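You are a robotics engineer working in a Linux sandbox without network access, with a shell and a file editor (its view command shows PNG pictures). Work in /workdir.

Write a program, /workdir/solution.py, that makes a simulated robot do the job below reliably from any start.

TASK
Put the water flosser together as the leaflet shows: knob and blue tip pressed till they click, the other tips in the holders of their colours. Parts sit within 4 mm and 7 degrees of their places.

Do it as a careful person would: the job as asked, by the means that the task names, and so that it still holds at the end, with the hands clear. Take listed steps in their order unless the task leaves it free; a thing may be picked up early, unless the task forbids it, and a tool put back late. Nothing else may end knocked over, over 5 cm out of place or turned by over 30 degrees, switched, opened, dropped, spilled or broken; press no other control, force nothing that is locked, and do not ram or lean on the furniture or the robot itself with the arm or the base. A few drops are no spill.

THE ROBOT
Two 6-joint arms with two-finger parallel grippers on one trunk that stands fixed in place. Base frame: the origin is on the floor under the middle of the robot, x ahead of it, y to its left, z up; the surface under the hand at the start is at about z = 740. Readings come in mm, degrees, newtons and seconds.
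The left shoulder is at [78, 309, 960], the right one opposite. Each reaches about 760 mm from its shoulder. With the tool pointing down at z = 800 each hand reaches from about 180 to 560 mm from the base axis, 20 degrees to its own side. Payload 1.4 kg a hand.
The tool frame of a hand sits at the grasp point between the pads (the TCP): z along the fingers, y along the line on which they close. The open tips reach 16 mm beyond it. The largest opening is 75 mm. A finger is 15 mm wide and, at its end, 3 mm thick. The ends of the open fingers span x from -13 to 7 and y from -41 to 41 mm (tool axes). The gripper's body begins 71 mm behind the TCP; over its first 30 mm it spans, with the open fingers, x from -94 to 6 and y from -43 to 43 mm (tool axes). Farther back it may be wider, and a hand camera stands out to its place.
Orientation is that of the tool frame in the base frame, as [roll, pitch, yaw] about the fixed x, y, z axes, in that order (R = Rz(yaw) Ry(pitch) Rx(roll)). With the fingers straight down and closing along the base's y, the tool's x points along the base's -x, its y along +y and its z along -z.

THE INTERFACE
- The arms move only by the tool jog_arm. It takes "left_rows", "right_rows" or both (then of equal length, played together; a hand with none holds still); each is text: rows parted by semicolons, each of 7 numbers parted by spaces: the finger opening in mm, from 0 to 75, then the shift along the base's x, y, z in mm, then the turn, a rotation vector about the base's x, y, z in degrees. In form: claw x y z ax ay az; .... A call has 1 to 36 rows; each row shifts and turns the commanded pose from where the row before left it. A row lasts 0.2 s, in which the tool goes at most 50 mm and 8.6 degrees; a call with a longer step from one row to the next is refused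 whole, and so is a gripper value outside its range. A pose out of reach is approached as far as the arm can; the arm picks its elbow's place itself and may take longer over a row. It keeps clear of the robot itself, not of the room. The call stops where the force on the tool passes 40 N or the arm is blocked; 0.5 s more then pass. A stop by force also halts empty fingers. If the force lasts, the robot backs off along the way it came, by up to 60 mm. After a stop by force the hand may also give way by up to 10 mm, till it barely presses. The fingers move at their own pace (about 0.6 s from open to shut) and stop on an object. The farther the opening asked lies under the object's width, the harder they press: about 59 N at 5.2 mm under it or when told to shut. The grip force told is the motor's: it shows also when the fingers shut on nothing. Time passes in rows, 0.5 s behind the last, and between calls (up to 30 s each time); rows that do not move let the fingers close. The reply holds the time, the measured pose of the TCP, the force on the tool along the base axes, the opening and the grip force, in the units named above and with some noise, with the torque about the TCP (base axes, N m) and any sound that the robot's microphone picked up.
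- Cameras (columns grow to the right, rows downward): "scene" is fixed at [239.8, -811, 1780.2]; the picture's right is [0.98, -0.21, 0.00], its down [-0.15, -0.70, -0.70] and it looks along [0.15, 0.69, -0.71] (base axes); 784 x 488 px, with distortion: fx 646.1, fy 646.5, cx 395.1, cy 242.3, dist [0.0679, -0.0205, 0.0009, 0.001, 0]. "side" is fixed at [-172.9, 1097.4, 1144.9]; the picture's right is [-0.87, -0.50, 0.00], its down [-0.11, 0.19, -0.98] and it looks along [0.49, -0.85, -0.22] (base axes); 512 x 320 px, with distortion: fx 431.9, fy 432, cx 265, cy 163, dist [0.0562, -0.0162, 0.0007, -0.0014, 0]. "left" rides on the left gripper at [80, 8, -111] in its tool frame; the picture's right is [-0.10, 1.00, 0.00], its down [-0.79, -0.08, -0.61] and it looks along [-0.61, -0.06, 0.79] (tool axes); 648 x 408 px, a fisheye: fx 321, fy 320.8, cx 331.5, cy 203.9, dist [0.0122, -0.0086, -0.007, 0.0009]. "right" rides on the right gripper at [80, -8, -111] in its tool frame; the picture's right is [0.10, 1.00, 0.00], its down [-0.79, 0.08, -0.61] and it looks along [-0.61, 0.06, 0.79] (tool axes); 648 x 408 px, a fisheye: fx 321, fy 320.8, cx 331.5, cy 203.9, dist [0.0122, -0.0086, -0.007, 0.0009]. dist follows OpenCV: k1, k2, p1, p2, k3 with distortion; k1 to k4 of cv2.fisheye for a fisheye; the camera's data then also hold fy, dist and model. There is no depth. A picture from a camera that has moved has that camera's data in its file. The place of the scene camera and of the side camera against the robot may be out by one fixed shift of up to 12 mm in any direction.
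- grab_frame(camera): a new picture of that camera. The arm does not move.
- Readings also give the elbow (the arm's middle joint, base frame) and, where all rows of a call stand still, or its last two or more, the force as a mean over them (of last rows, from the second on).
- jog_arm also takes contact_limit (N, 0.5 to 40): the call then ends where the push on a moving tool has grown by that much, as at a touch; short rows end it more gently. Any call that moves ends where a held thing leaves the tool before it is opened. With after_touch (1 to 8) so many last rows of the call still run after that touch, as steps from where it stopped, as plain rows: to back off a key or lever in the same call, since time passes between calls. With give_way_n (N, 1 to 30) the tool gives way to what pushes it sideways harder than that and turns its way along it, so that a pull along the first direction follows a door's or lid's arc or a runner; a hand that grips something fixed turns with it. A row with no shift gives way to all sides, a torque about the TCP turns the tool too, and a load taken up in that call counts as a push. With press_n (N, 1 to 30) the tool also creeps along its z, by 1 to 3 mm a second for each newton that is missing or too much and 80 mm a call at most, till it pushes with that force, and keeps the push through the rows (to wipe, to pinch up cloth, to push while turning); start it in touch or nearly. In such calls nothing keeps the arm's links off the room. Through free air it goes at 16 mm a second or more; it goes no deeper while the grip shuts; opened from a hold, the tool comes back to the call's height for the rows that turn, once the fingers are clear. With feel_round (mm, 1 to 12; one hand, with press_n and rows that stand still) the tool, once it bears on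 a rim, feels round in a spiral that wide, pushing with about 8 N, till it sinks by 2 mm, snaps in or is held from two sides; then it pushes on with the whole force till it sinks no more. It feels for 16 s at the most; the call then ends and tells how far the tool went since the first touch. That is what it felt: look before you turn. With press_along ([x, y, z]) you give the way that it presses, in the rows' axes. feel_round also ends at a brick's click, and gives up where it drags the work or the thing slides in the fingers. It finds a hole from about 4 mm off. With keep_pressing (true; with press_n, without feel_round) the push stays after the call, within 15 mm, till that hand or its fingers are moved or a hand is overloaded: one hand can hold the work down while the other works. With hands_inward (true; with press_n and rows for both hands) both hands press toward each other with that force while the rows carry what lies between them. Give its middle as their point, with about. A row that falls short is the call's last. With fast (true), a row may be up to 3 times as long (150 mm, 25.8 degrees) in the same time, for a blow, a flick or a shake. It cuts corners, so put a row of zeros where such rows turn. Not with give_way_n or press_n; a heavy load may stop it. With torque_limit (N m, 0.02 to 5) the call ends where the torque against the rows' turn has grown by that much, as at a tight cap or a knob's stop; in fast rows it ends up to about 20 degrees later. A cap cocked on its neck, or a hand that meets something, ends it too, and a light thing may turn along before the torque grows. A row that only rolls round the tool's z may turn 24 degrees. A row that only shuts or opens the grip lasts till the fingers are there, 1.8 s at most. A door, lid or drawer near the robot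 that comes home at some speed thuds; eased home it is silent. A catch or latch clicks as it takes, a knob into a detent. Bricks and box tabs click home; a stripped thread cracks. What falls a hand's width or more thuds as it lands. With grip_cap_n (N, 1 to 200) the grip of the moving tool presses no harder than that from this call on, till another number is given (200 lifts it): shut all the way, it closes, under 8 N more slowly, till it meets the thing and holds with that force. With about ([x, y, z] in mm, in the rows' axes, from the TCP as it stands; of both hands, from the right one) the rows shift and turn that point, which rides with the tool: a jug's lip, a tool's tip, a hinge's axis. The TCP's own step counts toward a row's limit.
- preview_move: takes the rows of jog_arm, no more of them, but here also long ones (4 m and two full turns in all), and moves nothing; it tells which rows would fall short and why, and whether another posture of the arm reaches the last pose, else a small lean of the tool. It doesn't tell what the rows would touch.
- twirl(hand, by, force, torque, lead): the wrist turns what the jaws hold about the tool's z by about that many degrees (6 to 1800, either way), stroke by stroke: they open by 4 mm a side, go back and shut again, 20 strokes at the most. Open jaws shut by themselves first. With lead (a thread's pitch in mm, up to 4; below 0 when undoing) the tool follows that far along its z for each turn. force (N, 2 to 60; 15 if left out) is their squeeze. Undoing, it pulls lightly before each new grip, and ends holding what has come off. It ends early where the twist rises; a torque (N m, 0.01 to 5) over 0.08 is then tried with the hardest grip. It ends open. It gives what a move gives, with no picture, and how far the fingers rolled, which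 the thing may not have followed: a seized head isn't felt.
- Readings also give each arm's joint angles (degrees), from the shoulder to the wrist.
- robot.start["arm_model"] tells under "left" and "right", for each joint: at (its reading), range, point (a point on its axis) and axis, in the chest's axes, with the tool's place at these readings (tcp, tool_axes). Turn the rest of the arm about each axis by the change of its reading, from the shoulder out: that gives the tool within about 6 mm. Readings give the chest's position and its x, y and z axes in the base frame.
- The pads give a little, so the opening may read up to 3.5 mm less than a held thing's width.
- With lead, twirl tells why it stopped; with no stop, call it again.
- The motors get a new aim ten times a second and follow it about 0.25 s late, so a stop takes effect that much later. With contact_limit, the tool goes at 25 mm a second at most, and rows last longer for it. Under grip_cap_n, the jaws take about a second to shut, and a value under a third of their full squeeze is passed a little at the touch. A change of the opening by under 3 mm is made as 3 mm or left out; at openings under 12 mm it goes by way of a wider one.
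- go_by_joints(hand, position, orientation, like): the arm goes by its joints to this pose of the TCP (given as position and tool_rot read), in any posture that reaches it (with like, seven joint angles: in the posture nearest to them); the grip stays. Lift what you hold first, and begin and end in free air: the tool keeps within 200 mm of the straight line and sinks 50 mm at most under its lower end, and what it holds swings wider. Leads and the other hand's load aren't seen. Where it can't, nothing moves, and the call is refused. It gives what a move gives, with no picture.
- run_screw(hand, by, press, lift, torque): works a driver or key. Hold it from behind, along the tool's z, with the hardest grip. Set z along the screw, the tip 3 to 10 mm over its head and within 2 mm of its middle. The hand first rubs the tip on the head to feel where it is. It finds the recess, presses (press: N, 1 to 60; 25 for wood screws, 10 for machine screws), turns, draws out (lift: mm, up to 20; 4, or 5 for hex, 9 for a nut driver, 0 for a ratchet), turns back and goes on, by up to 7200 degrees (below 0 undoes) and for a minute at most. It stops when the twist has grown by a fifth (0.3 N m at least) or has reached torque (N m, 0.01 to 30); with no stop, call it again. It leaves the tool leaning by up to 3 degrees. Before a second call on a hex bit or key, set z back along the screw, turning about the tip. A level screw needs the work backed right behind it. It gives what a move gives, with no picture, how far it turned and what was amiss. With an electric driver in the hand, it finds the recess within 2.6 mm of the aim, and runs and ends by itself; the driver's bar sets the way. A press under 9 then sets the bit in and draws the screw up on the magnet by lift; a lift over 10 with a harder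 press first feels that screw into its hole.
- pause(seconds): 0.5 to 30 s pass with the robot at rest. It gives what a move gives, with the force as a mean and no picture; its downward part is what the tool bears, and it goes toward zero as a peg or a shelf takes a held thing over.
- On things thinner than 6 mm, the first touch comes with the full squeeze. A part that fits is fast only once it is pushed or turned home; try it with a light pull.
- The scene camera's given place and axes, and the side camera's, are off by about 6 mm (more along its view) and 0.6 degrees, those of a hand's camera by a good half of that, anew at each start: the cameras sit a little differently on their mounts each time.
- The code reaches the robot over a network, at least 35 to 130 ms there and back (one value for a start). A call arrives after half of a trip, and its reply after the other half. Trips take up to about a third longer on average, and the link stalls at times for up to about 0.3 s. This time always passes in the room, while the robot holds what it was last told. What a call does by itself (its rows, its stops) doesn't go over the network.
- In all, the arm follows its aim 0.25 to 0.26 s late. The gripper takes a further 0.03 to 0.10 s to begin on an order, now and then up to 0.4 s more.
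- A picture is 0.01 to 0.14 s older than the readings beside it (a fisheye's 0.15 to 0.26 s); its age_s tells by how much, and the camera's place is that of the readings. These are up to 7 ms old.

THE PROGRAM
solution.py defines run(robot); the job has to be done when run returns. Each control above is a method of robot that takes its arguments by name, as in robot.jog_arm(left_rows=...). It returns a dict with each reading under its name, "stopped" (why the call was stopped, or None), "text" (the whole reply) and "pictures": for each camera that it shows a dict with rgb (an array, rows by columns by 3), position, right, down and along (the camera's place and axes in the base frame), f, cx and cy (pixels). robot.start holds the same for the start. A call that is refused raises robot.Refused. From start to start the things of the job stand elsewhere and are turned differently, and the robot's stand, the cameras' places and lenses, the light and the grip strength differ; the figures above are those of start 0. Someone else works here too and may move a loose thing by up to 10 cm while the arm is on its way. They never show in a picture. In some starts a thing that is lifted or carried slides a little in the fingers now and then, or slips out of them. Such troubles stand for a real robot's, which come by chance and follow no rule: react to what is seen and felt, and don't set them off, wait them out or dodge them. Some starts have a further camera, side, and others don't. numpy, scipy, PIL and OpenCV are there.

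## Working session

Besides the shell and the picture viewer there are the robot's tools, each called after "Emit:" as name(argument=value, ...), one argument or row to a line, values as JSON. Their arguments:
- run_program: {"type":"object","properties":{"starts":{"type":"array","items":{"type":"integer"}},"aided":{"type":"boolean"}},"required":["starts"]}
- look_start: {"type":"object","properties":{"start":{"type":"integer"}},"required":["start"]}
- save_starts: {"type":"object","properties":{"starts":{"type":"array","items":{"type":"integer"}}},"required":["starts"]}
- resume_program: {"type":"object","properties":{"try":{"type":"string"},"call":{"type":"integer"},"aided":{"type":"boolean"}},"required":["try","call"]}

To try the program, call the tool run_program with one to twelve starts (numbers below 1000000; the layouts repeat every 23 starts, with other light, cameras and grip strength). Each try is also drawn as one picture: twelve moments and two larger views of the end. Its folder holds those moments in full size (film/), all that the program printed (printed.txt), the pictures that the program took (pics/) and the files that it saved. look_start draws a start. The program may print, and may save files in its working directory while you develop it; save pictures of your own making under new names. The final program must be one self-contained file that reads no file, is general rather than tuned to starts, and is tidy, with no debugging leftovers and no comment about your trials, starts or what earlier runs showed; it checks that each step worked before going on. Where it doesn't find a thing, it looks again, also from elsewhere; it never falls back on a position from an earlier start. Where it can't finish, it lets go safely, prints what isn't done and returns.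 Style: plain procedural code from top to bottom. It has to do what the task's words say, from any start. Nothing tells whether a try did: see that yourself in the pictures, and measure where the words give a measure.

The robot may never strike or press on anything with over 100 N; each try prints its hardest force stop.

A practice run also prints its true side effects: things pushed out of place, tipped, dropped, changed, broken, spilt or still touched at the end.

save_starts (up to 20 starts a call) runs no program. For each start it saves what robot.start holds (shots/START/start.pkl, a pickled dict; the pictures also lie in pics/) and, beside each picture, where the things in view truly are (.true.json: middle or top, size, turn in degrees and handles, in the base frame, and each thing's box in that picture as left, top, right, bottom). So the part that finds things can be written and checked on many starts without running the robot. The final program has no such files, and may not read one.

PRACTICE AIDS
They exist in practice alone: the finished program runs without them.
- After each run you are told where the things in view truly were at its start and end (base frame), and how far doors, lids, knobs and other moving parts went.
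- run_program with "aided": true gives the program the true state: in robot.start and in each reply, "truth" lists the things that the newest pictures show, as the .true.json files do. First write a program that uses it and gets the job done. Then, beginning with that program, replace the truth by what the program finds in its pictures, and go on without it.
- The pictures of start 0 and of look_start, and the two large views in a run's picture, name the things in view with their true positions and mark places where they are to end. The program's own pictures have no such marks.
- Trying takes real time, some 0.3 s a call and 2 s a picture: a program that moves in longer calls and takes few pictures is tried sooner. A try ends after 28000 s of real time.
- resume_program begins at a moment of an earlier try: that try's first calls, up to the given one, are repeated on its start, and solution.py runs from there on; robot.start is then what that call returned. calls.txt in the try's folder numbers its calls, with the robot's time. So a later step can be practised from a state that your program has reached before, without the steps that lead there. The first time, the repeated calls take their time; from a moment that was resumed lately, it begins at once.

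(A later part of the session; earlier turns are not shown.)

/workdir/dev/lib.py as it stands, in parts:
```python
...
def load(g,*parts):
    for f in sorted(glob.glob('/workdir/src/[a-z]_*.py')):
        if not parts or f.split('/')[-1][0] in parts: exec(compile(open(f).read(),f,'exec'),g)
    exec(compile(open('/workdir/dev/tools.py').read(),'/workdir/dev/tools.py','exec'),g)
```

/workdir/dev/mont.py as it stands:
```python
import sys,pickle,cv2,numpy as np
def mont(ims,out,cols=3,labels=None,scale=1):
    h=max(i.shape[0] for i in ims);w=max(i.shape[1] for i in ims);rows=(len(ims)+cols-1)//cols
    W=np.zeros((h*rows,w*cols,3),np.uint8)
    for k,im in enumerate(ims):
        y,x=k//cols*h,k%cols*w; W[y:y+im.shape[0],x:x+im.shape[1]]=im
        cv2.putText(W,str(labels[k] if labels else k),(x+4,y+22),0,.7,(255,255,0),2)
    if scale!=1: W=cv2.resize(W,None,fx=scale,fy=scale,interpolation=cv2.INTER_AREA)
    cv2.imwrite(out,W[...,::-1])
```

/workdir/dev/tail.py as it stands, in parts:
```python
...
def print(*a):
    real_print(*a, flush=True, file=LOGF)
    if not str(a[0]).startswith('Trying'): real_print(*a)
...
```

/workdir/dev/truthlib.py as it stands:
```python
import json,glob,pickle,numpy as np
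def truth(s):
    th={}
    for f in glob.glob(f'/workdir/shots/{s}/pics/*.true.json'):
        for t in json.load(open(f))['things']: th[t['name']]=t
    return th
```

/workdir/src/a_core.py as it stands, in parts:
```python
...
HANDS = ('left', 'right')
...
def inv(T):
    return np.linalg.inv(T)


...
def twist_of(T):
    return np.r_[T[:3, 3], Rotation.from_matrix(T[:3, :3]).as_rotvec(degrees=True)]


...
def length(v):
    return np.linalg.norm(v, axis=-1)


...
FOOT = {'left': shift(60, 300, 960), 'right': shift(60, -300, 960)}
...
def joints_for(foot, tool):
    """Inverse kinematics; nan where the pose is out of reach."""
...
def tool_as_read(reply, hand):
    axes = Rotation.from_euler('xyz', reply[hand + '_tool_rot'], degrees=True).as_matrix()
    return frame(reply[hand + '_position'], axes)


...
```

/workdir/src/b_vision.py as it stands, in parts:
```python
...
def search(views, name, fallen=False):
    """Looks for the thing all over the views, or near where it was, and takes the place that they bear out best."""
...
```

```bash
cd /workdir; cat src/e_task.py
```

```text
# ---------------------------------------------------------------- looking

VANTAGES = ((380, 230, 970, -25, 0), (400, 150, 1000, -50, 25), (400, 380, 980, 10, 20), (330, 200, 1000, -65, 0))


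def look(robot, camera):
    """Takes a picture and updates everything that it shows."""
    view = make_view(robot.grab_frame(camera=camera)['pictures'][camera], camera)
    view['seen'] = {name: track(view, name) for name in THINGS if name in rest}
    return view


def lacking(names):
    return [name for name in names if name not in rest or name in missing]


def find(views, name, fallen=False):
    if search(views, name, fallen) and name in TIPS and 'block' in rest and lean_of(pose(name)) < 20:
        spin(name, yaw_of(pose('block')) - yaw_of(pose(name)))


def look_about(robot, hand):
    """Looks with the hand's camera and the scene's, and finds what stands on the table elsewhere than it did."""
    views = [look(robot, hand), look(robot, 'scene')]
    for name in lacking(THINGS):
        if parent.get(name) is None:
            find(views, name)
    return views


def vantages(robot):
    """Takes the hands to one place after another from which they see the table, and gives the views from there."""
    for x, y, z, bearing, tilt in VANTAGES:
        views = []
        for hand in HANDS:
            tool = shift(x, SIDE[hand] * y, z) @ turn('z', SIDE[hand] * bearing) @ turn('y', 180 - tilt)
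            park(robot, other_than(hand))
            if not held_by(hand) and any(travel(robot, hand, shift(z=up) @ tool, 75) for up in (0, 50)):
                views += look_about(robot, hand)
                check_fingers(views[-2], hand)
        yield views


def survey(robot, names):
    """Looks over the table till these things are found, standing or fallen."""
    for views in vantages(robot):
        for name in lacking(names):
            find(views, name, True)
        if not lacking(names):
            return


# ---------------------------------------------------------------- taking and leaving

def raised(hand, tool, most):
    """The pose raised by as much of this height as the arm reaches."""
    tools = shift(z=np.linspace(most, 0, 8)) @ tool
    return tools[np.argmax(strain(joints_to(hand, tools)) < strain(joints_to(hand, tool)) + 3)]


def moved(name, before):
    return name in missing or length(twist_of(inv(before) @ pose(name))) > 25


def grip(robot, name, plan):
    """Closes the fingers on the part."""
    hand, (_, width, squeeze, _) = plan['hand'], plan['hold']
    before = pose(name)

    def backed(distance):
        return pose(name) @ plan['grip'] @ shift(z=-distance)

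    park(robot, other_than(hand))
    if not any(travel(robot, hand, raised(hand, backed(BACK), up), open_width(width)) for up in (70, 0)):
        raise RuntimeError(f'there was no clear way to the {name}')
    look_about(robot, hand)
    for distance in (BACK, BACK / 2.2, 0):
        if moved(name, before):
            raise RuntimeError(f'the {name} was not where it had been')
        steer(robot, hand, backed(distance))
        look(robot, hand)
    for _ in range(3):
        off = np.abs((inv(backed(0)) @ pose(hand))[:3, 3])
        if off[1] < (2 if name == 'base' else .8) and off.max() < (3 if name == 'base' else 2):
            break
        home_in(robot, hand, pose(hand)[:3, 3], backed(0)[:3, 3], .8, 1.5)
        look(robot, hand)
    set_claw(robot, hand, 0, squeeze)
    grasp[hand] = opening[hand]
    if abs(opening[hand] - width + 1) > min(3.5, width / 2):
        loosen(name, *upset(name))
        raise RuntimeError(f'the fingers missed the {name}')
    hand_over(name, hand)
    loosen(name, [.3, 1, .3, 2, .7, 2], pose(hand))
    look(robot, hand)


def lift(robot, name):
    hand = parent[name]
    steer(robot, hand, raised(hand, pose(hand), 40))
    look(robot, hand)


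def withdraw(robot, hand):
    """Opens the fingers and backs off along them."""
    set_claw(robot, hand, open_width(opening[hand] + 1))
    tools = pose(hand) @ shift(z=np.linspace(-BACK, 0, 6))
    steer(robot, hand, tools[np.argmax(np.isfinite(strain(joints_to(hand, tools))))])


def leave(robot, name, carrier):
    """Lets go of the part, which stays on the carrier or, with none, on the table."""
    hand = parent[name]
    ease(robot, hand)
    hand_over(name, carrier)
    if carrier is None and lean_of(pose(name)) < 20:
        settle(name, None, flat(pose(name)), [4, 4, .3, .2, .2, 4])
    else:
        loosen(name, [1, 1, 1.5, 1.5, 1.5, 1.5])
    withdraw(robot, hand)
    look(robot, hand)


def drag_base(robot, plan):
    hand = plan['hand']
    grip(robot, 'base', plan)
    tools = plan['path'] @ inv(pose('base')) @ pose(hand)
    postures = joints_to(hand, shift(z=pose(hand)[2, 3] - tools[:, 2, 3]) @ tools)
    if np.isfinite(postures).all():
        send(robot, hand, leading(hand, list(postures[1:]), 10)[0])
    leave(robot, 'base', None)
    look_about(robot, hand)


# ---------------------------------------------------------------- putting parts on

CLICKING = ('knob', 'blue')
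TRIALS = ((0, 0), (0, 0), (-1.8, 0), (1.8, 0), (0, 1.6), (0, -1.6), (-3.6, 0), (3.6, 0))
done = set()    # parts that were seen, or heard, to sit in their places


def height_of(name):
    return (inv(place_of(name)) @ pose(name))[2, 3]


def sits(name, within):
    """Whether the part is in its seat, and at most so much too high."""
    T = inv(place_of(name)) @ pose(name)
    return name not in missing and length(T[:2, 3]) < 5 and -5 < T[2, 3] < within and lean_of(T) < 9


def carry(robot, name, goal):
    """Takes the held part over the goal, turned about its axis as suits the arm best. Gives that turn."""
    hand = parent[name]
    spins = turn('z', np.arange(0, 360, 6))
    costs = rate(hand, goal @ spins @ inv(rest[name]), open_width(grasp[hand] + 1), known(name), 40)
    for i in np.argsort(costs)[:3]:
        tool = shift(z=PLACES[name][2] + 25) @ goal @ spins[i] @ inv(rest[name])
        if np.isfinite(costs[i]) and travel(robot, hand, raised(hand, tool, 40)):
            look_about(robot, hand)
            return spins[i]
    raise RuntimeError(f'there was no clear way for the {name}')


def dipped(hand, point, q, depth):
    """The posture at which the shoulder alone has let the point down by so much; it moves most steadily alone."""
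    return q + np.eye(6)[1] * depth / -rates(hand, point, q)[2, 1]


def line_up(robot, name, local, aside):
    """Brings the held part to where the shoulder alone would dip it into the mouth of its place."""
    hand, (carrier, _, rim) = parent[name], PLACES[name]

    def mouth():
        return shift(*(turn('z', read[hand][0]) @ shift(*aside))[:3, 3]) @ pose(carrier) @ local @ shift(z=rim)

    for height in (24, 7) if height_of(name) > rim + 25 else (7,):
        q = dipped(hand, mouth()[:3, 3], joints_to(hand, mouth() @ inv(rest[name])), -height)
        if not np.isfinite(q).all():
            raise RuntimeError(f'the place of the {name} was out of reach')
        steer(robot, hand, true_links(hand, q)[-1])
        look(robot, hand if height > 7 else 'scene')
    for last in (False, False, False, True):
        look(robot, hand)
        point = pose(name)[:3, 3]
        way = rates(hand, point)[:, 1] / -rates(hand, point)[2, 1]
        gap = (point - mouth()[:3, 3])[2]
        if last or length(point + gap * way - mouth()[:3, 3]) < .6 and 2 < gap < 10:
            return mouth()[:3, 3]
        home_in(robot, hand, point, mouth()[:3, 3] - 6 * way, .45, 3)


def insert(robot, name, mouth):
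    """Lets the part down through the mouth with a light push. Gives the posture at which it would be home."""
    hand, point, rim = parent[name], pose(name)[:3, 3], PLACES[name][2]
    seat = dipped(hand, point, read[hand], point[2] - mouth[2] + rim)
    corners = [seat]
    if length((true_links(hand, seat)[-1] @ rest[name])[:2, 3] - mouth[:2]) > 2.5:
        entry = dipped(hand, point, read[hand], point[2] - mouth[2] + 4)
        seat = joints_to(hand, shift(z=4 - rim) @ true_links(hand, entry)[-1])
        send(robot, hand, leading(hand, [entry], 3)[0])
        corners = [seat]
    commands = leading(hand, corners, 3)[0]
    send(robot, hand, commands + spaced([commands[-1], commands[-1] + lead(hand, point, np.array([0, 0, -3]))], 8))
    return seat


def press(robot, name, seat):
    """Pushes down harder and harder, and against any drift, till the part clicks or is home. Tells whether it clicked."""
    hand, heard = parent[name], len(clicks)
    for force in range(6, 28 if name in CLICKING else 13, 3):
        if len(clicks) > heard or name not in CLICKING and height_of(name) < 1.5:
            break
        point = pose(name)[:3, 3]
        drift = (rates(hand, point) @ (read[hand] - seat))[:2]
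        push = np.r_[np.clip(-.35 * drift, -2.5, 2.5), -force]
        if not send(robot, hand, spaced([aim[hand], at_ease(hand, seat) + lead(hand, point, push)], 12)):
            break


def put(robot, name):
    """Puts the held part into its place."""
    hand, (carrier, local, rim) = parent[name], PLACES[name]
    for _ in range(3):
        before = pose(carrier)
        spun = local @ carry(robot, name, place_of(name))
        if not moved(carrier, before):
            break
    for aside in TRIALS:
        if moved(carrier, before):
            raise RuntimeError(f'the {carrier} was not where it had been')
        seat = insert(robot, name, line_up(robot, name, spun, aside))
        look(robot, hand)
        if height_of(name) < rim - 3.5:
            press(robot, name, seat)
            leave(robot, name, carrier)
            return
        ease(robot, hand)
        steer(robot, hand, shift(z=12) @ pose(hand))
        loosen(name, *upset(name))
    raise RuntimeError(f'the {name} would not go in')


def press_again(robot, name, plan):
    """Takes a fresh grip on a part that sits in its place without having clicked, and presses it home."""
    hand = plan['hand']
    grip(robot, name, plan)
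    press(robot, name, joints_to(hand, shift(z=-max(height_of(name), 2)) @ pose(hand)))
    leave(robot, name, PLACES[name][0])


def set_down(robot, name, goal):
    """Leaves the held part at the goal on the table."""
    hand = parent[name]
    if name not in TIPS:
        goal = goal @ carry(robot, name, goal)
    elif not travel(robot, hand, shift(z=50) @ goal @ inv(rest[name])):
        raise RuntimeError(f'there was no clear way for the {name}')
    for height in (15, 3):
        steer(robot, hand, shift(z=height) @ goal @ inv(rest[name]), 8)
        look(robot, hand)
    send(robot, hand, leading(hand, line_to(hand, shift(z=-8) @ goal @ inv(rest[name])), 3)[0])
    leave(robot, name, None)


# ---------------------------------------------------------------- the job

def step(robot, name):
    """Does the next thing that brings the part nearer to its place."""
    carrier, local, rim = PLACES[name]
    if lacking([name, carrier, 'base']):
        survey(robot, [name, carrier, 'base'])
    if lacking([name, carrier, 'base']):
        raise RuntimeError('not found: ' + ', '.join(lacking([name, carrier, 'base'])))
    heard = len(clicks)
    if parent[name] in HANDS:
        put(robot, name)
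    else:
        to_come = [part for part in ORDER if part not in done and part in rest]
        stroke = plan_drag(to_come) if not on_base('wand') and len(strokes) < 8 else None
        if stroke:
            strokes.append(stroke)
            drag_base(robot, stroke)
            return
        plan = plan_transfer(name, pose(name), place_of(name), known())
        relay = plan_relay(name, place_of(name)) if plan['cost'] > 14 else dict(total=np.inf)
        if relay['total'] + 4 < plan['cost']:
            grip(robot, name, relay)
            lift(robot, name)
            set_down(robot, name, relay['goal'])
        elif not np.isfinite(plan['cost']):
            raise RuntimeError(f'no grip suits the {name}')
        elif name in CLICKING and sits(name, rim - 3.5):
            press_again(robot, name, plan)
        else:
            grip(robot, name, plan)
            lift(robot, name)
            put(robot, name)
    if parent[name] == carrier and (len(clicks) > heard if name in CLICKING else sits(name, 4.5)):
        settle(name, carrier, local @ turn('z', yaw_of(rest[name])), [.7, .7, .3, .4, .4, .1])
        missing.discard(name)
        done.add(name)


def recover(robot):
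    """Gets the hands out of the way after a mishap."""
    for hand in HANDS:
        if held_by(hand) == 'base':
            leave(robot, 'base', None)
        elif path_room(hand, read[hand][None], opening[hand])[0] < 25:
            if held_by(hand):
                ease(robot, hand)
                lift(robot, held_by(hand))
            else:
                withdraw(robot, hand)


strokes = []


def run(robot):
    start_filter(robot.start)
    start_arms()
    views = [make_view(robot.start['pictures'][camera], camera) for camera in ('scene', *HANDS)]
    for hand, view in zip(HANDS, views[1:]):
        check_fingers(view, hand)
    for name in THINGS:
        find(views, name)
    survey(robot, THINGS)
    front.append(min(T[0, 3] for T in known().values()))
    for name in ORDER:
        for _ in range(12):
            try:
                for hand in list(astray):
                    take_bearings(robot, hand)
                step(robot, name)
            except (RuntimeError, robot.Refused) as mishap:
                print('Trying again:', mishap)
                recover(robot)
            if name in done:
                break
        else:
            print('Not done:', name)
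            break
    for hand in HANDS:
        park(robot, hand)
```

```bash
cd /workdir; ls; ls dev; cat dev/tail.py; cat dev/exp.sh; cat dev/show.sh dev/brief.sh; cat dev/tools.py | head -80; ls runs 2>/dev/null | tail -20
```

```text
dev
pics
runs
shots
solution.py
src
src_v1
start0
Cs.pkl
Cs2.pkl
brief.sh
build.sh
cal1.py
cal2.py
cal3.py
det.py
e1.py
e2.py
e3.py
e4.py
exp.sh
fr2.py
fr3.py
geo.py
hv.py
kin0.py
leaf.pkl
lib.py
map.py
mont.py
ov.py
show.sh
t_col.py
t_det.py
t_drag.py
t_fr.py
t_k.py
t_leaf.py
t_plan.py
t_trk.py
tail.py
tools.py
top.py
truthlib.py
vis0.py
x1.py


# ======== development instrumentation (not part of the final program)
import pickle, time, traceback
np.set_printoptions(precision=1, suppress=True, linewidth=220)
DEV = dict(n=0, log=[], truth={}, last=None, fresh=set(), pic=0)
import builtins; LOGF = open('log.txt', 'w'); real_print = builtins.print
def say(*a): real_print('[%d]' % DEV['n'], *a, flush=True, file=LOGF)
def print(*a):
    real_print(*a, flush=True, file=LOGF)
    if not str(a[0]).startswith('Trying'): real_print(*a)
class Recorder:
    def __init__(s, robot):
        s.robot, s.Refused, s.start = robot, robot.Refused, robot.start
        DEV['log'].append(('start', {}, robot.start)); s.keep(robot.start)
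    def keep(s, r):
        if r.get('truth'):
            P = true_poses(r['truth']); DEV['truth'].update(P); DEV['fresh'] = set(P); DEV['raw'] = {KEY.get(t['name']): t for t in r['truth']}
        if 'left_position' in r: DEV['last'] = r
    def __getattr__(s, name):
        def call(**k):
            r = getattr(s.robot, name)(**k); DEV['n'] += 1
            DEV['log'].append((name, k, r)); s.keep(r)
            extra = [l for l in r['text'].split('\n') if not l.startswith(('left_', 'right_', 'time_s', 'chest', 'stops so', 'stopped')) and 'joints allow' not in l] if name != 'grab_frame' else []
            if r.get('stopped') or extra: say('  !!', name, r.get('stopped'), extra)
            return r
        return call
def spy(name, before=None, after=None):
    f = globals()[name]
    def g(*a, **k):
        x = before(*a, **k) if before else None
        r = f(*a, **k)
        if after: after(r, x, *a, **k)
        return r
    globals()[name] = g
def sd(node, other):
    H = adjoint(inv(shift(*pose(node)[:3, 3]))) @ (sensitivity(node) - sensitivity(other))
    return np.sqrt(np.diag(H @ cov @ H.T))
def after_look(view, x, robot, camera):
    name = DEV.get('part'); s = 'look %s ' % camera + ' '.join('%s:%.1f' % (n[:3], v) for n, v in view['seen'].items() if v)
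    if name and name in rest:
        c = PLACES[name][0] if name in PLACES else 'base'
        if parent[name] in HANDS or parent[name] == c:
            ref = place_of(name) if name in PLACES else pose('base'); R = inv(ref) @ pose(name)
            s += ' | at %s lean %.1f sd %s' % (pose(name)[:3, 3] - ref[:3, 3], lean_of(R), sd(name, c)[:3])
            if name in DEV['fresh'] and c in DEV['fresh'] and name in PLACES:
                t = DEV['raw'][name]; s += ' TRUE %s tilt %s' % (DEV['truth'][name][:3, 3] - (DEV['truth'][c] @ PLACES[name][1])[:3, 3], t['tilt'])
        if camera in HANDS and parent[name] in (None, camera):
            T = inv(pose(camera)) @ pose(name); s += ' | in tool %s axis %s' % (T[:3, 3], T[:3, 2] * 57.3)
    say(s)
    DEV.setdefault('states', []).append((DEV['n'], camera, copy.deepcopy((FILTER, read, opening, table_tone, aim, claw, droop, rub, kick, grasp, astray, done, front))))
    cv2.imwrite('o%03d.jpg' % DEV['n'], overlay(view)[..., ::-1])
def after_drive(r, x, robot, hand, corners, pace, *a, **k):
    F = np.array(DEV['last'][hand + '_force'])
    with np.printoptions(precision=2):
        say('   drive', hand[0], 'n%d' % len(corners), 'go', (true_links(hand, corners[-1])[-1] - x)[:3, 3].round(1), 'res', (pose(hand) - true_links(hand, corners[-1])[-1])[:3, 3].round(1), 'dq', read[hand] - corners[-1], 'F', F)
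spy('look', after=after_look)
spy('drive', lambda robot, hand, *a, **k: pose(hand), after_drive)
def after_press(r, x, robot, name, *a):
    hand = parent[name]; say('   press calls', DEV['n'] - x, 'at', pose(name)[:3, 3] - place_of(name)[:3, 3], 'F', DEV['last'][hand + '_force'], DEV['last'][hand + '_wrist_torque'])
spy('press', lambda *a: DEV['n'], after_press)
spy('insert', lambda robot, name, m: say('   insert, gap %.1f' % (pose(name)[2, 3] - m[2])))
spy('home_in', lambda robot, hand, p, *a: (DEV['n'], apply(inv(pose(hand)), p)), lambda r, x, robot, hand, p, g, *a: say('   home', g - p, 'calls', DEV['n'] - x[0], 'res', apply(pose(hand), x[1]) - g, 'kick', kick[hand].ravel(), 'rub', rub[hand], 'dr', droop[hand]))
spy('set_claw', after=lambda r, x, robot, hand, *a: say('   claw', a, opening[hand], DEV['last'][hand + '_grip_force']))
spy('grip', lambda robot, name, plan: (DEV.update(part=name), say('== TAKE', name, describe(plan), (spot_of(pose('base')), spot_of(plan['path'][-1])) if 'path' in plan else '')))
spy('drag_base', after=lambda *a: say('dragged', spot_of(pose('base')), errs(DEV['truth'])))
spy('step', after=lambda r, x, robot, name: say('== STEP', name, name in done))
spy('set_down', lambda robot, name, g: say('== SET DOWN', name, g[:3, 3]))
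spy('take_bearings', lambda robot, h: read[h], lambda r, x, robot, h: say('bearings', read[h] - x))
spy('put', lambda robot, name, *a: say('== PUT', name, *[x for x in a if isinstance(x, str)]))
spy('search', after=lambda r, x, views, name, *a: say('search', name, r, pose(name)[:3, 3] if name in rest else None))
spy('survey', after=lambda *a: say('survey', errs(DEV['truth'])))
spy('check_fingers', after=lambda r, x, v, h: say('fingers', h, r))
EVENTS = []; DEPTH = [0]
def record(name):
    f = globals()[name]
    def g(*a, **k):
        if not DEPTH[0]:
            if name == 'make_view': EVENTS.append(('truth', (DEV['n'], DEV.get('part'), dict(DEV['truth']), set(DEV['fresh']), DEV.get('raw')), {}))
            def plain(x): return ('view', x['id']) if isinstance(x, dict) and 'colours' in x else [plain(y) for y in x] if isinstance(x, list) else x
            EVENTS.append((name, [plain(x) for x in a], k))
        DEPTH[0] += 1
        try: r = f(*a, **k)
        finally: DEPTH[0] -= 1
        if name == 'make_view': r['id'] = len(EVENTS) - 1
        return r
    globals()[name] = g
for n_ in ('start_filter', 'note', 'make_view', 'track', 'search', 'check_fingers', 'hand_over', 'loosen', 'spin', 'settle', 'forget'): record(n_)
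real_run = run
def run(robot):
    t = time.time()
    try: real_run(Recorder(robot))
    except Exception: traceback.print_exc(); print(traceback.format_exc())
    say('END real %.0f s' % (time.time() - t))
    pickle.dump((DEV['log'], DEV.get('states'), EVENTS), open('log.pkl', 'wb'))
#!/bin/bash
# exp.sh RUN CALL file.py : dev build that restores the state of that look and runs experiment(robot)
cd /workdir; dev/build.sh >/dev/null
python - "$@" <<'P' >> solution.py
import sys,glob,pickle,base64,zlib
r,_,st=sys.argv[1].partition(':'); d=glob.glob('/workdir/runs/%03d_start%s'%(int(r),st or '*'))[0]
st=[s for s in pickle.load(open(d+'/log.pkl','rb'))[1] if s[0]==int(sys.argv[2])][0][2]
print('import base64,zlib\nSAVED=pickle.loads(zlib.decompress(base64.b64decode(%r)))'%base64.b64encode(zlib.compress(pickle.dumps(st))))
print(open(sys.argv[3]).read())
print('''
def real_run(robot):
    restore(SAVED[0])
    for live,old in zip((read, opening, table_tone, aim, claw, droop, rub, kick, grasp, astray, done),SAVED[1:]): live.update(old)
    front.extend(SAVED[-1])
    DEV['n']=%d
    experiment(robot)
'''%int(sys.argv[2]))
P
#!/bin/bash
# show.sh RUN [from-regex] [to-regex] : compact log
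r=$1; f=$(ls -d /workdir/runs/$(printf %03d ${r%%:*})_start$([[ $r == *:* ]] && echo ${r##*:} || echo "*"))/log.txt
grep -v drive $f | sed -E 's/ kick \[.*//; s/(look [a-z]+) [^|]*\|/\1 |/; s/ sd \[[^]]*\]//; s/  +/ /g; s/\[ /[/g; s/ \]/]/g' | grep -v "look scene" | awk "/${2:-.}/,/${3:-XXXXXX}/" | cut -c1-${W:-200}
#!/bin/bash
# brief.sh RUN... : one short block a run
for d in $(for r in "$@"; do ls -d /workdir/runs/$(printf %03d ${r%%:*})_start$([[ $r == *:* ]] && echo ${r##*:} || echo "*"); done); do echo "--- $(basename $d)"
grep -E "== |!!|Trying|Not done|insert|dragged|survey|search|Error|END|press|bearings|line [0-9]+, in" $d/log.txt | grep -vE "^\[0\] search" | sed -E 's/ +/ /g; s/\[ /[/g; s/ \]/]/g; s/== PUT [a-z]+//; s/^\[[0-9]+\] insert, gap.*/ins/; s/^\[[0-9]+\] press calls ([0-9]+).*/pr\1/; s/^\[[0-9]+\] !! jog_arm None \[.heard: ([a-z ]+).\]/<\1>/; s/^\[[0-9]+\] == STEP [a-z]+ True/OK@/; s/^\[[0-9]+\] == STEP [a-z]+ False/no@/; s/== TAKE //; s/^\[[0-9]+\] *$//; s/array//g' | tr '\n' ' ' | tr '@' '\n' | sed -E 's/ +/ /g' | cut -c1-${W:-420}; echo; done
np.set_printoptions(precision=2,suppress=True,linewidth=200)
KEY={'flosser base':'base','tip block':'block','flosser tank':'tank','flosser tank lid':'lid','flosser wand':'wand','pressure knob':'knob','leaflet':'leaflet',**{t+' flosser tip':t for t in TIPS}}
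def true_poses(things):
    P={}
    for t in things:
        k=KEY.get(t['name'])
        if not k: continue
        T=shift(*t['centre'][:2],t['foot_top_z'][0])@turn('z',t['yaw'])
        if k in TIPS: T=T@shift(0,2.2,0)
        if k=='leaflet': T=T@shift(0,-96,0)@LEAFLET_LEAN
        P[k]=T
    return P
def reset():
    cov[:]=0;parent.clear();rest.clear();read.clear();missing.clear()
    for v in error.values(): v[:]=0
def overlay(view,s=1):
    im=cv2.resize(view['picture']['rgb'],None,fx=s,fy=s,interpolation=cv2.INTER_CUBIC)
    for n,T in known().items():
        e=outline(view,n,T)
        for p in pixels_of(view,apply(T,e['points'])):
            if np.abs(p).max()<3000: cv2.circle(im,tuple(int(v) for v in np.round((p+.5)*s-.5)),0 if s<2 else 1,(255,0,255) if n in missing else (255,0,0),-1)
    return im if view['node']=='scene' else np.ascontiguousarray(im[::-1,::-1])
def errs(P):
    o=[]
    for n in THINGS:
        if n not in rest: o.append(n+':NONE')
        elif n in P:
            d=pose(n)[:3,3]-P[n][:3,3]; y=wrap(2*(yaw_of(pose(n))-yaw_of(P[n])))/2 if n=='block' else wrap(yaw_of(pose(n))-yaw_of(P[n]))
            o.append('%s:%.0f'%(n,length(d))+('/%.0f'%y if n in('base','block','leaflet') else '')+('!!' if length(d)>22 else '')+('?' if n in missing else ''))
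    return ' '.join(o)
def detail(view,name,size=400,pad=15):
    T=pose(name);e=outline(view,name,T);px=pixels_of(view,apply(T,e['points']))
    if len(px)<3: return np.zeros((size,size,3),np.uint8)
    tg=pixels_of(view,apply(T,e['points']+.1*e['along']))-px;nr=tg[:,::-1]*[1,-1]/length(tg)[:,None]
    nr*=np.sign(((pixels_of(view,apply(T,e['points']+.1*e['across']))-px)*nr).sum(1))[:,None]
    off,ok=seek(view,e['colour'],px,nr,3)
    H,W=view['rgb'].shape[:2];q=np.clip(px,0,[W,H]);c=(q.max(0)+q.min(0))/2;s=size/(np.ptp(q,axis=0).max()+2*pad)
    im=cv2.warpAffine(view['picture']['rgb'],np.array([[s,0,size/2-s*c[0]],[0,s,size/2-s*c[1]]]),(size,size),flags=cv2.INTER_CUBIC)
    f=lambda p:tuple(int(v) for v in np.round(np.clip((p-c)*s+size/2,-9999,9999)))
    for p,n,o,k in zip(px,nr,off,ok):
        cv2.circle(im,f(p),1,(255,0,0) if not k else (0,255,0) if abs(o)<1 else (255,160,0),-1)
        if k and abs(o)>=1: cv2.circle(im,f(p+o*n),1,(0,0,255),-1)
    return im if view['node']=='scene' else np.ascontiguousarray(im[::-1,::-1])
def layout(s):
    reset(); d=pickle.load(open(f'/workdir/shots/{s}/start.pkl','rb')); start_filter(d)
    P=true_poses(truth(s).values()); P['leaflet']=pickle.load(open('/workdir/dev/leaf.pkl','rb'))[s]
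    for n in P: settle(n,None,P[n],[.5]*6)
    return d
def describe(p):
    if not np.isfinite(p['cost']): return '   --     '
    g=p['grip']; return '%s%2.0f/%2.0f:%4.1f'%(p['hand'][0].upper(),p['hold'][0],180-lean_of(g),p['cost'])
004_start13
005_start13
006_start0
007_start0
008_start10
009_start20
010_start20
011_start20
012_start20
013_start3
014_start20
015_start20
016_start19
016_start3
017_start100
017_start101
017_start102
017_start103
017_start104
017_start105
```

```bash
cd /workdir; ls runs/017_start103; sed -n 30,75p runs/017_start103/calls.txt | cut -c1-200; cat dev/e4.py; cat dev/x1.py
```

```text
calls.txt
film
film.png
log.pkl
log.txt
o003.jpg
o004.jpg
o007.jpg
o008.jpg
o010.jpg
o011.jpg
o013.jpg
o015.jpg
o017.jpg
o019.jpg
o021.jpg
o023.jpg
o025.jpg
o026.jpg
o028.jpg
o030.jpg
o031.jpg
o038.jpg
o044.jpg
o046.jpg
o054.jpg
o057.jpg
o058.jpg
o060.jpg
o062.jpg
o064.jpg
o066.jpg
o068.jpg
o070.jpg
o071.jpg
o073.jpg
o075.jpg
o076.jpg
o081.jpg
o085.jpg
o088.jpg
o095.jpg
o098.jpg
o099.jpg
o101.jpg
o103.jpg
o105.jpg
o107.jpg
o115.jpg
o118.jpg
o119.jpg
o121.jpg
o123.jpg
o125.jpg
o133.jpg
o138.jpg
o143.jpg
o145.jpg
o147.jpg
o149.jpg
o150.jpg
o152.jpg
o154.jpg
o155.jpg
o162.jpg
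o164.jpg
o172.jpg
o175.jpg
o176.jpg
o178.jpg
o180.jpg
o182.jpg
o184.jpg
o186.jpg
o188.jpg
o189.jpg
o191.jpg
o193.jpg
o194.jpg
o200.jpg
o205.jpg
o208.jpg
o215.jpg
o219.jpg
o220.jpg
o222.jpg
o224.jpg
o226.jpg
o233.jpg
o236.jpg
o238.jpg
o248.jpg
o250.jpg
o251.jpg
o253.jpg
o255.jpg
o257.jpg
o259.jpg
o261.jpg
o263.jpg
o264.jpg
o266.jpg
o268.jpg
o269.jpg
o273.jpg
o276.jpg
o279.jpg
o282.jpg
o286.jpg
o288.jpg
o289.jpg
o291.jpg
o293.jpg
o295.jpg
o301.jpg
o308.jpg
o310.jpg
o312.jpg
o314.jpg
o315.jpg
o317.jpg
o319.jpg
o320.jpg
o326.jpg
o328.jpg
o332.jpg
o334.jpg
o335.jpg
o337.jpg
o339.jpg
o341.jpg
o343.jpg
o345.jpg
o347.jpg
o348.jpg
o350.jpg
o352.jpg
o353.jpg
o366.jpg
o377.jpg
o385.jpg
o388.jpg
o394.jpg
o396.jpg
o397.jpg
o399.jpg
o401.jpg
o403.jpg
o409.jpg
o411.jpg
o413.jpg
o416.jpg
pics
printed.txt
solution.py
30 58.0 s grab_frame
31 58.3 s grab_frame
32 60.2 s jog_arm
33 62.0 s jog_arm
34 63.4 s jog_arm
35 64.8 s jog_arm
36 66.6 s jog_arm
37 68.1 s jog_arm
38 68.2 s grab_frame
39 69.8 s jog_arm
40 71.3 s jog_arm
41 72.7 s jog_arm
42 74.1 s jog_arm
43 75.6 s jog_arm
44 75.8 s grab_frame
45 79.1 s jog_arm
46 79.2 s grab_frame
47 80.5 s jog_arm
48 82.0 s jog_arm
49 83.4 s jog_arm
50 85.3 s jog_arm
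51 86.3 s jog_arm
52 88.2 s jog_arm
53 91.0 s jog_arm
54 91.1 s grab_frame
55 92.3 s go_by_joints
56 96.9 s jog_arm
57 97.0 s grab_frame
58 97.5 s grab_frame
59 100.6 s jog_arm
60 100.8 s grab_frame
61 103.0 s jog_arm
62 103.1 s grab_frame
63 105.3 s jog_arm
64 105.4 s grab_frame
65 107.5 s jog_arm
66 107.6 s grab_frame
67 109.7 s jog_arm
68 109.8 s grab_frame
69 112.1 s jog_arm
70 112.2 s grab_frame
71 112.6 s grab_frame
72 115.2 s jog_arm
73 115.5 s grab_frame
74 117.3 s jog_arm
75 117.4 s grab_frame
LOG=[]
def run(robot):
    r=robot.start
    cmd={h:pose(r,h) for h in ('left','right')}
    def go(h,p,R,claw=75,**k):
        nonlocal r
        p=np.array(p,float)
        if ik(h,p+[8,0,0],R) is None: print('unreach',p); return False
        rows=rows_for(h,*cmd[h],p,R,claw,**k)
        for i in range(0,len(rows),36): r=robot.jog_arm(**{h+'_rows':txt(rows[i:i+36])})
        cmd[h]=(p,R)
        if r['stopped']: print(r['stopped'])
        print(h,joints(r,h),pose(r,h)[0]-p)
        return True
    def shot(*cs):
        r2=robot.pause(seconds=0.5)
        for c in cs: LOG.append((c,r2,robot.grab_frame(camera=c)))
    go('right',[400,-250,1000],grip_rot(20,30))
    go('right',[420,-140,1030],grip_rot(85,68))
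    for az,t,w,p in ((0,0,75,[376,130,905]),(-90,0,75,[420,174,905]),(-90,0,20,[420,174,905]),(65,0,75,[401,90,905]),(-45,0,20,[389,161,905]),(0,0,20,[376,130,905]),(-25,40,20,[500,90,950])):
        go('left',p,grip_rot(az,t),w); shot('right','scene')
    go('left',[300,350,970],grip_rot(0,0))
    go('right',[400,-250,1000],grip_rot(20,30))
    go('right',[330,-200,930],grip_rot(60,0)); shot('right')
    go('right',[330,-200,930],grip_rot(110,0)); shot('right')
    pickle.dump(LOG,open('log.pkl','wb'))
def tr(robot,s):
    robot.grab_frame(camera='left'); t=DEV['raw']
    with np.printoptions(precision=1):
        say(s,'est',pose('blue')[:3,3]-P0,'lag',aim['left']-read['left'],'F',DEV['last']['left_force'],DEV['last']['left_wrist_torque'],[(n,t[n]['centre'],t[n]['foot_top_z'],t[n]['tilt']) for n in ('blue','wand') if n in t])
def experiment(robot):
    global P0
    hand='left'; DEV['part']='blue'; P0=place_of('blue')[:3,3]
    tr(robot,'start')
    q0=read[hand].copy(); r=rates(hand,pose('blue')[:3,3])[2,1]
    for d in (8,12,16,20):
        q=q0+np.eye(6)[1]*d/-r
        send(robot,hand,spaced([aim[hand],q+droop[hand]+np.eye(6)[1]*friction[hand]],3)); tr(robot,'dip %d'%d)
    q1=read[hand].copy(); J=rates(hand,pose('blue')[:3,3]); base=aim[hand]
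    for f in (3,6,9,12,15,18,21,24,26,28,30):
        lead=J.T@[0,0,-f]/1000/RAD/STIFFNESS/RAD
        ok=send(robot,hand,spaced([aim[hand],base+lead],12)); tr(robot,'push %d'%f)
        if clicks or not ok: break
    ease(robot,hand); tr(robot,'eased'); look(robot,hand)
    set_claw(robot,hand,20); tr(robot,'open'); look(robot,hand)
```

```bash
cd /workdir; f=runs/017_start103/log.txt; [ -f $f ] || f=runs/017_start103/printed.txt; sed -n 25,110p $f | cut -c1-230
```

```text
[8] == TAKE knob R 4/50: 6.3 
[9]    drive r n3 go [  96.8  201.  -100. ] res [-2.1 -0.9 -2.7] dq [ 0.05  0.    0.41 -0.01  0.15  0.21] F [1.5 0.  2. ]
[10] look right bas:0.8 blo:1.0 tan:0.8 wan:0.6 lid:0.4 kno:1.0 blu:-1.0 gre:-1.0 yel:-1.0 pin:1.0 | in tool [ 47.9  -3.1 138.6] axis [-43.2  -0.  -37.7]
[11] look scene bas:0.8 lea:0.7 wan:0.9 lid:1.0 kno:0.9
[11] search blue False [418.1 327.7 746.3]
[11] search green False [420.4 282.6 746.1]
[11] search yellow False [416.3 372.4 746.1]
[12]    drive r n4 go [  6.9   6.  -62.9] res [ 0.1 -0.6 -1.1] dq [-0.03  0.2  -0.41  0.69  0.18  0.18] F [1.  0.8 2.3]
[13] look right bas:0.8 blo:0.8 lea:0.5 tan:0.7 wan:0.6 lid:0.9 kno:1.0 blu:-1.0 gre:-1.0 yel:-1.0 pin:0.8 | in tool [ 2.8 -1.1 89.5] axis [-43.5   0.3 -37.3]
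[14]    drive r n2 go [ 16.2  26.2 -20.6] res [-0.9  0.7 -0.1] dq [-0.05  0.    0.28 -0.48 -0.52  0.01] F [-3.9 -2.8  2.6]
[15] look right bas:0.8 lea:0.5 tan:0.7 wan:0.6 lid:0.9 kno:1.0 blu:-1.0 gre:-1.0 yel:-1.0 pin:0.8 | in tool [ 5.8 -1.2 52.8] axis [-43.9   0.4 -36.8]
[16]    drive r n2 go [ 13.7  22.1 -18.9] res [-1.3  0.4 -1.3] dq [ 0.09  0.08  0.16 -0.14 -0.05  0.02] F [-5.3 -3.7  2.2]
[17] look right bas:0.6 blo:0.9 lea:0.3 tan:0.5 wan:0.6 lid:0.8 gre:-1.0 pin:0.8 | in tool [ 6.3 -1.1 20.5] axis [-43.9   0.1 -36.8]
[18]    home [ 1.1 -0.2  0.9] calls 1 res [-0.4 -0.4 -0.4] kick [1.2 0.5 0.5 1.2 0.5 0.8] rub [0.3 0.3 0.5 0.8 0.6 0.6] dr [ 0.1 -0.2 -0.2 -0.1 -0.1 -0.1]
[19] look right bas:0.6 blo:1.0 lea:0.4 tan:0.5 wan:0.6 lid:0.8 gre:-1.0 pin:0.7 | in tool [ 6.3 -0.4 20.6] axis [-44.    0.  -36.7]
[20]    claw (0, 200) 24.6 54.9
[21] look right bas:0.6 blo:1.0 lea:0.4 tan:0.8 wan:0.7 lid:0.8 gre:-1.0 pin:0.8 | at [-86.6 -41.4 -43.9] lean 0.1 sd [1.1 0.7 0.4] | in tool [ 6.3 -0.2 20.7] axis [-44.    0.1 -36.8]
[22]    drive r n2 go [ 0.1  0.2 40.4] res [0.6 0.2 0.6] dq [-0.02  0.01 -0.1  -0.01 -0.03 -0.04] F [ 0.2  0.5 -3. ]
[23] look right bas:0.8 blo:0.9 lea:0.5 tan:0.9 wan:0.6 lid:0.9 kno:0.6 blu:-1.0 gre:-1.0 yel:-1.0 pin:0.9 | at [-86.2 -40.4  -3.9] lean 1.3 sd [0.3 0.4 0.2] | in tool [ 7.   0.1 21. ] axis [-44.4  -1.5 -36.2]
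[23] == PUT knob
[24]    drive r n3 go [82.1 44.6 79.7] res [0.5 0.3 1.3] dq [ 0.    0.13 -0.54  0.42  0.02  0.02] F [-9.3 -7.8 -0.6]
[25] look right bas:0.9 lea:0.5 tan:0.2 wan:0.8 kno:0.6 | at [-0.3  0.3 76.4] lean 0.3 sd [0.4 0.4 0.2] | in tool [ 6.9  0.2 21. ] axis [-44.3  -1.1 -36.3]
[26] look scene bas:0.9 lea:0.7 tan:0.9 lid:1.0 | at [ 0.   0.2 76.3] lean 0.2 sd [0.4 0.3 0.2]
[26] search blue False [419.  328.1 746.4]
[26] search green False [421.2 283.1 746.2]
[26] search yellow False [417.2 372.8 746.2]
[27]    drive r n3 go [  4.4   3.  -42.9] res [-0.9 -0.4 -2. ] dq [-0.    0.09  0.08  0.14 -0.04  0.12] F [1.5 0.  1.4]
[28] look right bas:0.8 lea:0.4 tan:0.3 wan:0.5 kno:0.7 | at [ 3.   2.6 30. ] lean 1.6 sd [0.4 0.3 0.2] | in tool [ 6.8  0.2 21.1] axis [-44.3  -0.8 -36.3]
[29]    drive r n1 go [ -1.1  -1.4 -13.3] res [2.  2.7 5. ] dq [ 0.09 -0.11 -0.41 -0.31 -0.05 -0.1 ] F [-4.9 -3.2  1.5]
[30] look scene bas:0.6 lea:0.7 tan:0.7 lid:1.0 | at [ 3.8  4.  21.7] lean 1.5 sd [0.6 0.6 0.8]
[31] look right bas:0.8 lea:0.4 tan:0.5 wan:0.5 kno:0.4 | at [ 4.1  3.6 22.2] lean 1.5 sd [0.3 0.3 0.1] | in tool [ 6.9  0.1 21.1] axis [-44.4  -0.9 -36.2]
[37]    home [-2.9 -2.8 -6.9] calls 6 res [0.3 0.1 2.4] kick [1.4 0.5 0.4 1.4 0.4 0.8] rub [0.3 0.2 0.2 0.7 0.6 0.6] dr [ 0.1 -0.2  0.  -0.2 -0.1 -0.1]
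[38] look right bas:0.8 lea:0.4 tan:0.6 wan:0.5 kno:0.4 | at [ 0.9  1.7 17.1] lean 0.3 sd [0.3 0.3 0.1] | in tool [ 6.9  0.1 21. ] axis [-44.4  -1.  -36.2]
[43]    home [ 0.4 -0.9 -1.8] calls 5 res [0.4 0.4 2.2] kick [1.4 0.1 0.4 1.4 0.4 0.9] rub [0.3 0.2 0.2 0.7 0.6 0.6] dr [ 0.1 -0.2  0.  -0.2 -0.1 -0.1]
[44] look right bas:0.8 lea:0.4 tan:0.6 wan:0.6 kno:0.3 | at [ 1.7  1.5 16.9] lean 0.7 sd [0.3 0.3 0.1] | in tool [ 6.9  0.2 21. ] axis [-44.4  -1.  -36.2]
[44]    insert, gap 7.6
[46] look right bas:0.8 lea:0.4 tan:0.7 wan:0.5 kno:0.3 | at [0.3 0.  1. ] lean 0.4 sd [0.3 0.3 0.1] | in tool [ 7.   0.2 20.9] axis [-44.5  -1.1 -36.1]
[50]   !! jog_arm stopped in row 4 (right hand): the arm was blocked; the commanded pose is now the measured one []
[50]    press calls 4 at [5.5 2.3 2. ] F [1.1, 0.4, 1.0] [-0.03, 0.02, 0.02]
[52]    claw (40.6,) 40.6 0.1
[53]    drive r n4 go [-46.1 -30.5  43.3] res [-2.3 -3.6 -5.5] dq [-0.16 -0.    0.94 -0.27 -0.03 -0.06] F [ 5.9  5.1 -1.3]
[54] look right bas:0.7 blo:0.7 lea:0.4 tan:0.7 wan:0.6 kno:0.6 blu:-1.0 gre:-1.0 yel:-1.0 pin:0.9 | at [4.8 2.2 0.5] lean 1.7 sd [0.9 0.7 0.3]
[54] == STEP knob False
[55] bearings [-0.1  0.  -0.   0.1  0.   0. ]
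[55] == TAKE knob R 4/50: 5.6 
[56]    drive r n3 go [ 4.3  4.9 77.4] res [1.9 1.  2.2] dq [-0.01  0.25 -0.77  0.27  0.06 -0.06] F [ 1.2  0.5 -3.4]
[57] look right bas:0.9 blo:0.8 lea:0.6 wan:0.8 kno:0.7 blu:-1.0 gre:-1.0 yel:-1.0 pin:0.9 | at [3.1 1.  0.9] lean 1.4 sd [0.5 0.4 0.3]
[58] look scene bas:1.0 blo:0.7 lea:0.7 tan:0.6 wan:0.4 lid:1.0 kno:0.9 pin:0.9 | at [1.7 0.1 1.4] lean 1.8 sd [0.4 0.3 0.3]
[58] search blue False [419.1 328.5 746.4]
[58] search green False [421.2 283.5 746.2]
[58] search yellow False [417.3 373.2 746.2]
[59]    drive r n4 go [ -0.7  -1.  -70.7] res [0.7 2.1 2.2] dq [ 0.11  0.06 -0.5   0.2   0.04  0.31] F [-0.1  0.6  2.7]
[60] look right bas:0.8 blo:0.7 lea:0.4 wan:0.7 kno:0.7 blu:-1.0 gre:-1.0 yel:-1.0 pin:0.9 | at [2.  0.4 1.2] lean 1.8 sd [0.3 0.3 0.2]
[61]    drive r n2 go [ 24.   13.8 -26.9] res [-0.5  0.  -1.7] dq [ 0.03  0.06  0.35 -0.46 -0.04 -0.22] F [-8.5 -4.7  0.9]
[62] look right bas:0.8 lea:0.4 tan:0.7 wan:0.4 kno:0.7 | at [2.  0.5 1.2] lean 2.3 sd [0.3 0.2 0.2]
[63]    drive r n2 go [ 22.5  11.8 -17.6] res [ 0.4 -0.   1. ] dq [-0.04 -0.02 -0.21  0.23 -0.05  0.06] F [-8.7 -5.6  1.9]
[64] look right bas:0.8 lea:0.4 tan:0.7 wan:0.2 kno:0.8 | at [1.8 0.4 1.2] lean 1.9 sd [0.3 0.2 0.1]
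[65]    claw (0, 200) 24.4 54.7
[66] look right bas:0.8 lea:0.3 tan:0.6 wan:0.6 kno:0.7 | at [1.5 0.8 1.2] lean 1.9 sd [0.4 0.3 0.2] | in tool [ 8.4  0.7 21.5] axis [-44.2  -2.  -36.4]
[67]    drive r n2 go [ 0.2 -0.  40.3] res [ 1.4  1.  -1.1] dq [-0.02  0.72 -1.24  0.63 -0.11 -0.02] F [-1.1 -0.9 -3. ]
[68] look right bas:0.8 lea:0.4 tan:0.3 wan:0.6 kno:0.8 | at [ 3.4  2.  40.4] lean 1.4 sd [0.4 0.3 0.2] | in tool [ 8.4  0.7 21.3] axis [-44.6  -2.  -35.9]
[68] == PUT knob
[69]    drive r n3 go [-3.1 -1.7 34.5] res [ 1.4 -0.   5.6] dq [-0.09 -0.48  0.05 -0.22 -0.09 -0.13] F [-0.1 -1.6 -2.4]
[70] look right bas:0.9 lea:0.5 wan:0.8 kno:0.7 | at [ 1.9 -0.9 79.3] lean 0.4 sd [0.4 0.3 0.2] | in tool [ 8.4  0.7 21.2] axis [-44.7  -1.9 -35.8]
[71] look scene bas:0.9 lea:0.6 tan:0.9 lid:1.0 | at [ 1.8 -0.9 79.3] lean 0.4 sd [0.4 0.3 0.2]
[71] search blue False [419.3 328.1 746.4]
[71] search green False [421.4 283.1 746.2]
[71] search yellow False [417.6 372.8 746.2]
[72]    drive r n3 go [  2.6   4.  -45.6] res [-0.9 -1.2 -0.3] dq [-0.05 -0.27  0.47  0.01  0.01  0.16] F [ 1.1 -0.2  1.5]
[73] look right bas:0.8 lea:0.4 tan:0.2 wan:0.6 kno:0.7 | at [ 4.8  1.6 34.5] lean 1.9 sd [0.4 0.3 0.1] | in tool [ 8.5  0.7 21.2] axis [-44.8  -1.9 -35.7]
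[74]    drive r n1 go [ -2.9  -0.3 -17.8] res [ 0.8 -0.2 -1.3] dq [-0.06  0.16  0.12 -0.49 -0.05 -0.06] F [-2.4 -1.7  2.2]
[75] look scene bas:0.5 lea:0.6 tan:0.8 lid:1.0 | at [ 2.3  1.  15.2] lean 0.8 sd [0.6 0.6 0.8]
[76] look right bas:0.8 lea:0.4 tan:0.6 wan:0.5 kno:0.4 | at [ 2.2  0.8 15. ] lean 0.8 sd [0.4 0.3 0.1] | in tool [ 8.4  0.7 21.1] axis [-44.8  -2.  -35.7]
[80]    home [-0.9  0.1  0.3] calls 4 res [-0.2 -0.5 -0.5] kick [1.4 0.1 0.4 1.4 0.4 0.9] rub [0.3 0.3 0.  0.5 0.6 0.6] dr [ 0.1 -0.4 -0.1 -0.  -0.1 -0.1]
[81] look right bas:0.8 lea:0.4 tan:0.6 wan:0.5 kno:0.4 | at [-0.3  2.  14. ] lean 0.7 sd [0.4 0.3 0.1] | in tool [ 8.4  0.8 21.1] axis [-44.7  -2.  -35.7]
[84]    home [ 1.5 -1.2  1.3] calls 3 res [-0.4 -0.  -1.1] kick [1.4 0.1 0.4 1.4 0.4 0.9] rub [0.3 0.3 0.  0.5 0.6 0.6] dr [ 0.1 -0.4 -0.1 -0.  -0.1 -0.1]
[85] look right bas:0.8 lea:0.4 tan:0.6 wan:0.5 kno:0.4 | at [ 0.9  0.8 14.3] lean 0.5 sd [0.4 0.3 0.1] | in tool [ 8.4  0.8 21.2] axis [-44.7  -2.1 -35.8]
[85]    insert, gap 5.0
[88] look right bas:0.8 lea:0.4 tan:0.7 wan:0.5 kno:0.7 | at [1.5 1.2 1.1] lean 0.8 sd [0.4 0.3 0.1] | in tool [ 8.4  0.8 21.2] axis [-44.7  -2.2 -35.8]
[91]   !! jog_arm stopped in row 4 (right hand): the arm was blocked; the commanded pose is now the measured one []
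[91]    press calls 3 at [3.7 1.8 1.9] F [0.2, -1.2, 1.9] [0.06, -0.04, -0.01]
[93]    claw (40.4,) 40.4 0.0
[94]    drive r n4 go [-45.9 -31.5  42.6] res [-0.6 -0.3  1.1] dq [-0.   -0.15 -0.17  0.57 -0.06 -0.08] F [ 6.3  3.7 -0.5]
[95] look right bas:0.7 blo:0.7 lea:0.4 tan:0.7 wan:0.6 kno:0.7 blu:-1.0 gre:-1.0 yel:-1.0 pin:0.9 | at [3.6 2.  0.4] lean 2.2 sd [0.9 0.7 0.4]
[95] == STEP knob False
[96] bearings [-0.   0.1 -0.1  0.1  0.1  0. ]
```

```bash
cd /workdir; cat dev/lib.py; cat > dev/t_block.py <<'E'
from lib import *
import glob,re
from scipy.spatial.transform import Rotation as Ro
for d in sorted(glob.glob('/workdir/runs/01[3-7]_*')):
    try: log=pickle.load(open(d+'/log.pkl','rb'))[0]
    except Exception as e: print(d,e); continue
    cmd={h:tool_as_read(log[0][2],h) for h in HANDS}
    print(d)
    for n,(name,k,r) in enumerate(log):
        if name=='go_by_joints': cmd[k['hand']]=tool_as_read(r,k['hand'])
        if name!='jog_arm': continue
        for h in HANDS:
            if h+'_rows' in k:
                rows=np.array([[float(v) for v in x.split()] for x in k[h+'_rows'].split(';')])
                m=re.search(r'row (\d+)',r['stopped'] or '')
                nr=int(m.group(1)) if m else len(rows)
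                for row in rows[:nr]:
                    T=cmd[h].copy(); T[:3,3]+=row[1:4]; T[:3,:3]=Ro.from_rotvec(row[4:],degrees=True).as_matrix()@T[:3,:3]; cmd[h]=T
                M=tool_as_read(r,h); lag=cmd[h][:3,3]-M[:3,3]
                if length(lag)>95 or r['stopped']:
                    print(n,h[0],'rows %d/%d'%(nr,len(rows)),'lag',lag.round(0),'%.0f'%length(lag),'ang %.1f'%length(twist_of(inv(M)@cmd[h])[3:]),'dq',(joints_for(FOOT[h],cmd[h])-joints_for(FOOT[h],M)).round(1),'F',r[h+'_force'],'STOP' if r['stopped'] else '', 'snap' if 'snap' in r['text'] else '')
                if r['stopped']: cmd[h]=M
E
cd dev; python t_block.py
```

```text
import sys,pickle,time,glob,json
sys.path.insert(0,'/workdir/dev')
from mont import mont
from truthlib import truth
def load(g,*parts):
    for f in sorted(glob.glob('/workdir/src/[a-z]_*.py')):
        if not parts or f.split('/')[-1][0] in parts: exec(compile(open(f).read(),f,'exec'),g)
    exec(compile(open('/workdir/dev/tools.py').read(),'/workdir/dev/tools.py','exec'),g)Traceback (most recent call last):
  File "/workdir/dev/t_block.py", line 7, in <module>
    cmd={h:tool_as_read(log[0][2],h) for h in HANDS}
                                              ^^^^^
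NameError: name 'HANDS' is not defined
```

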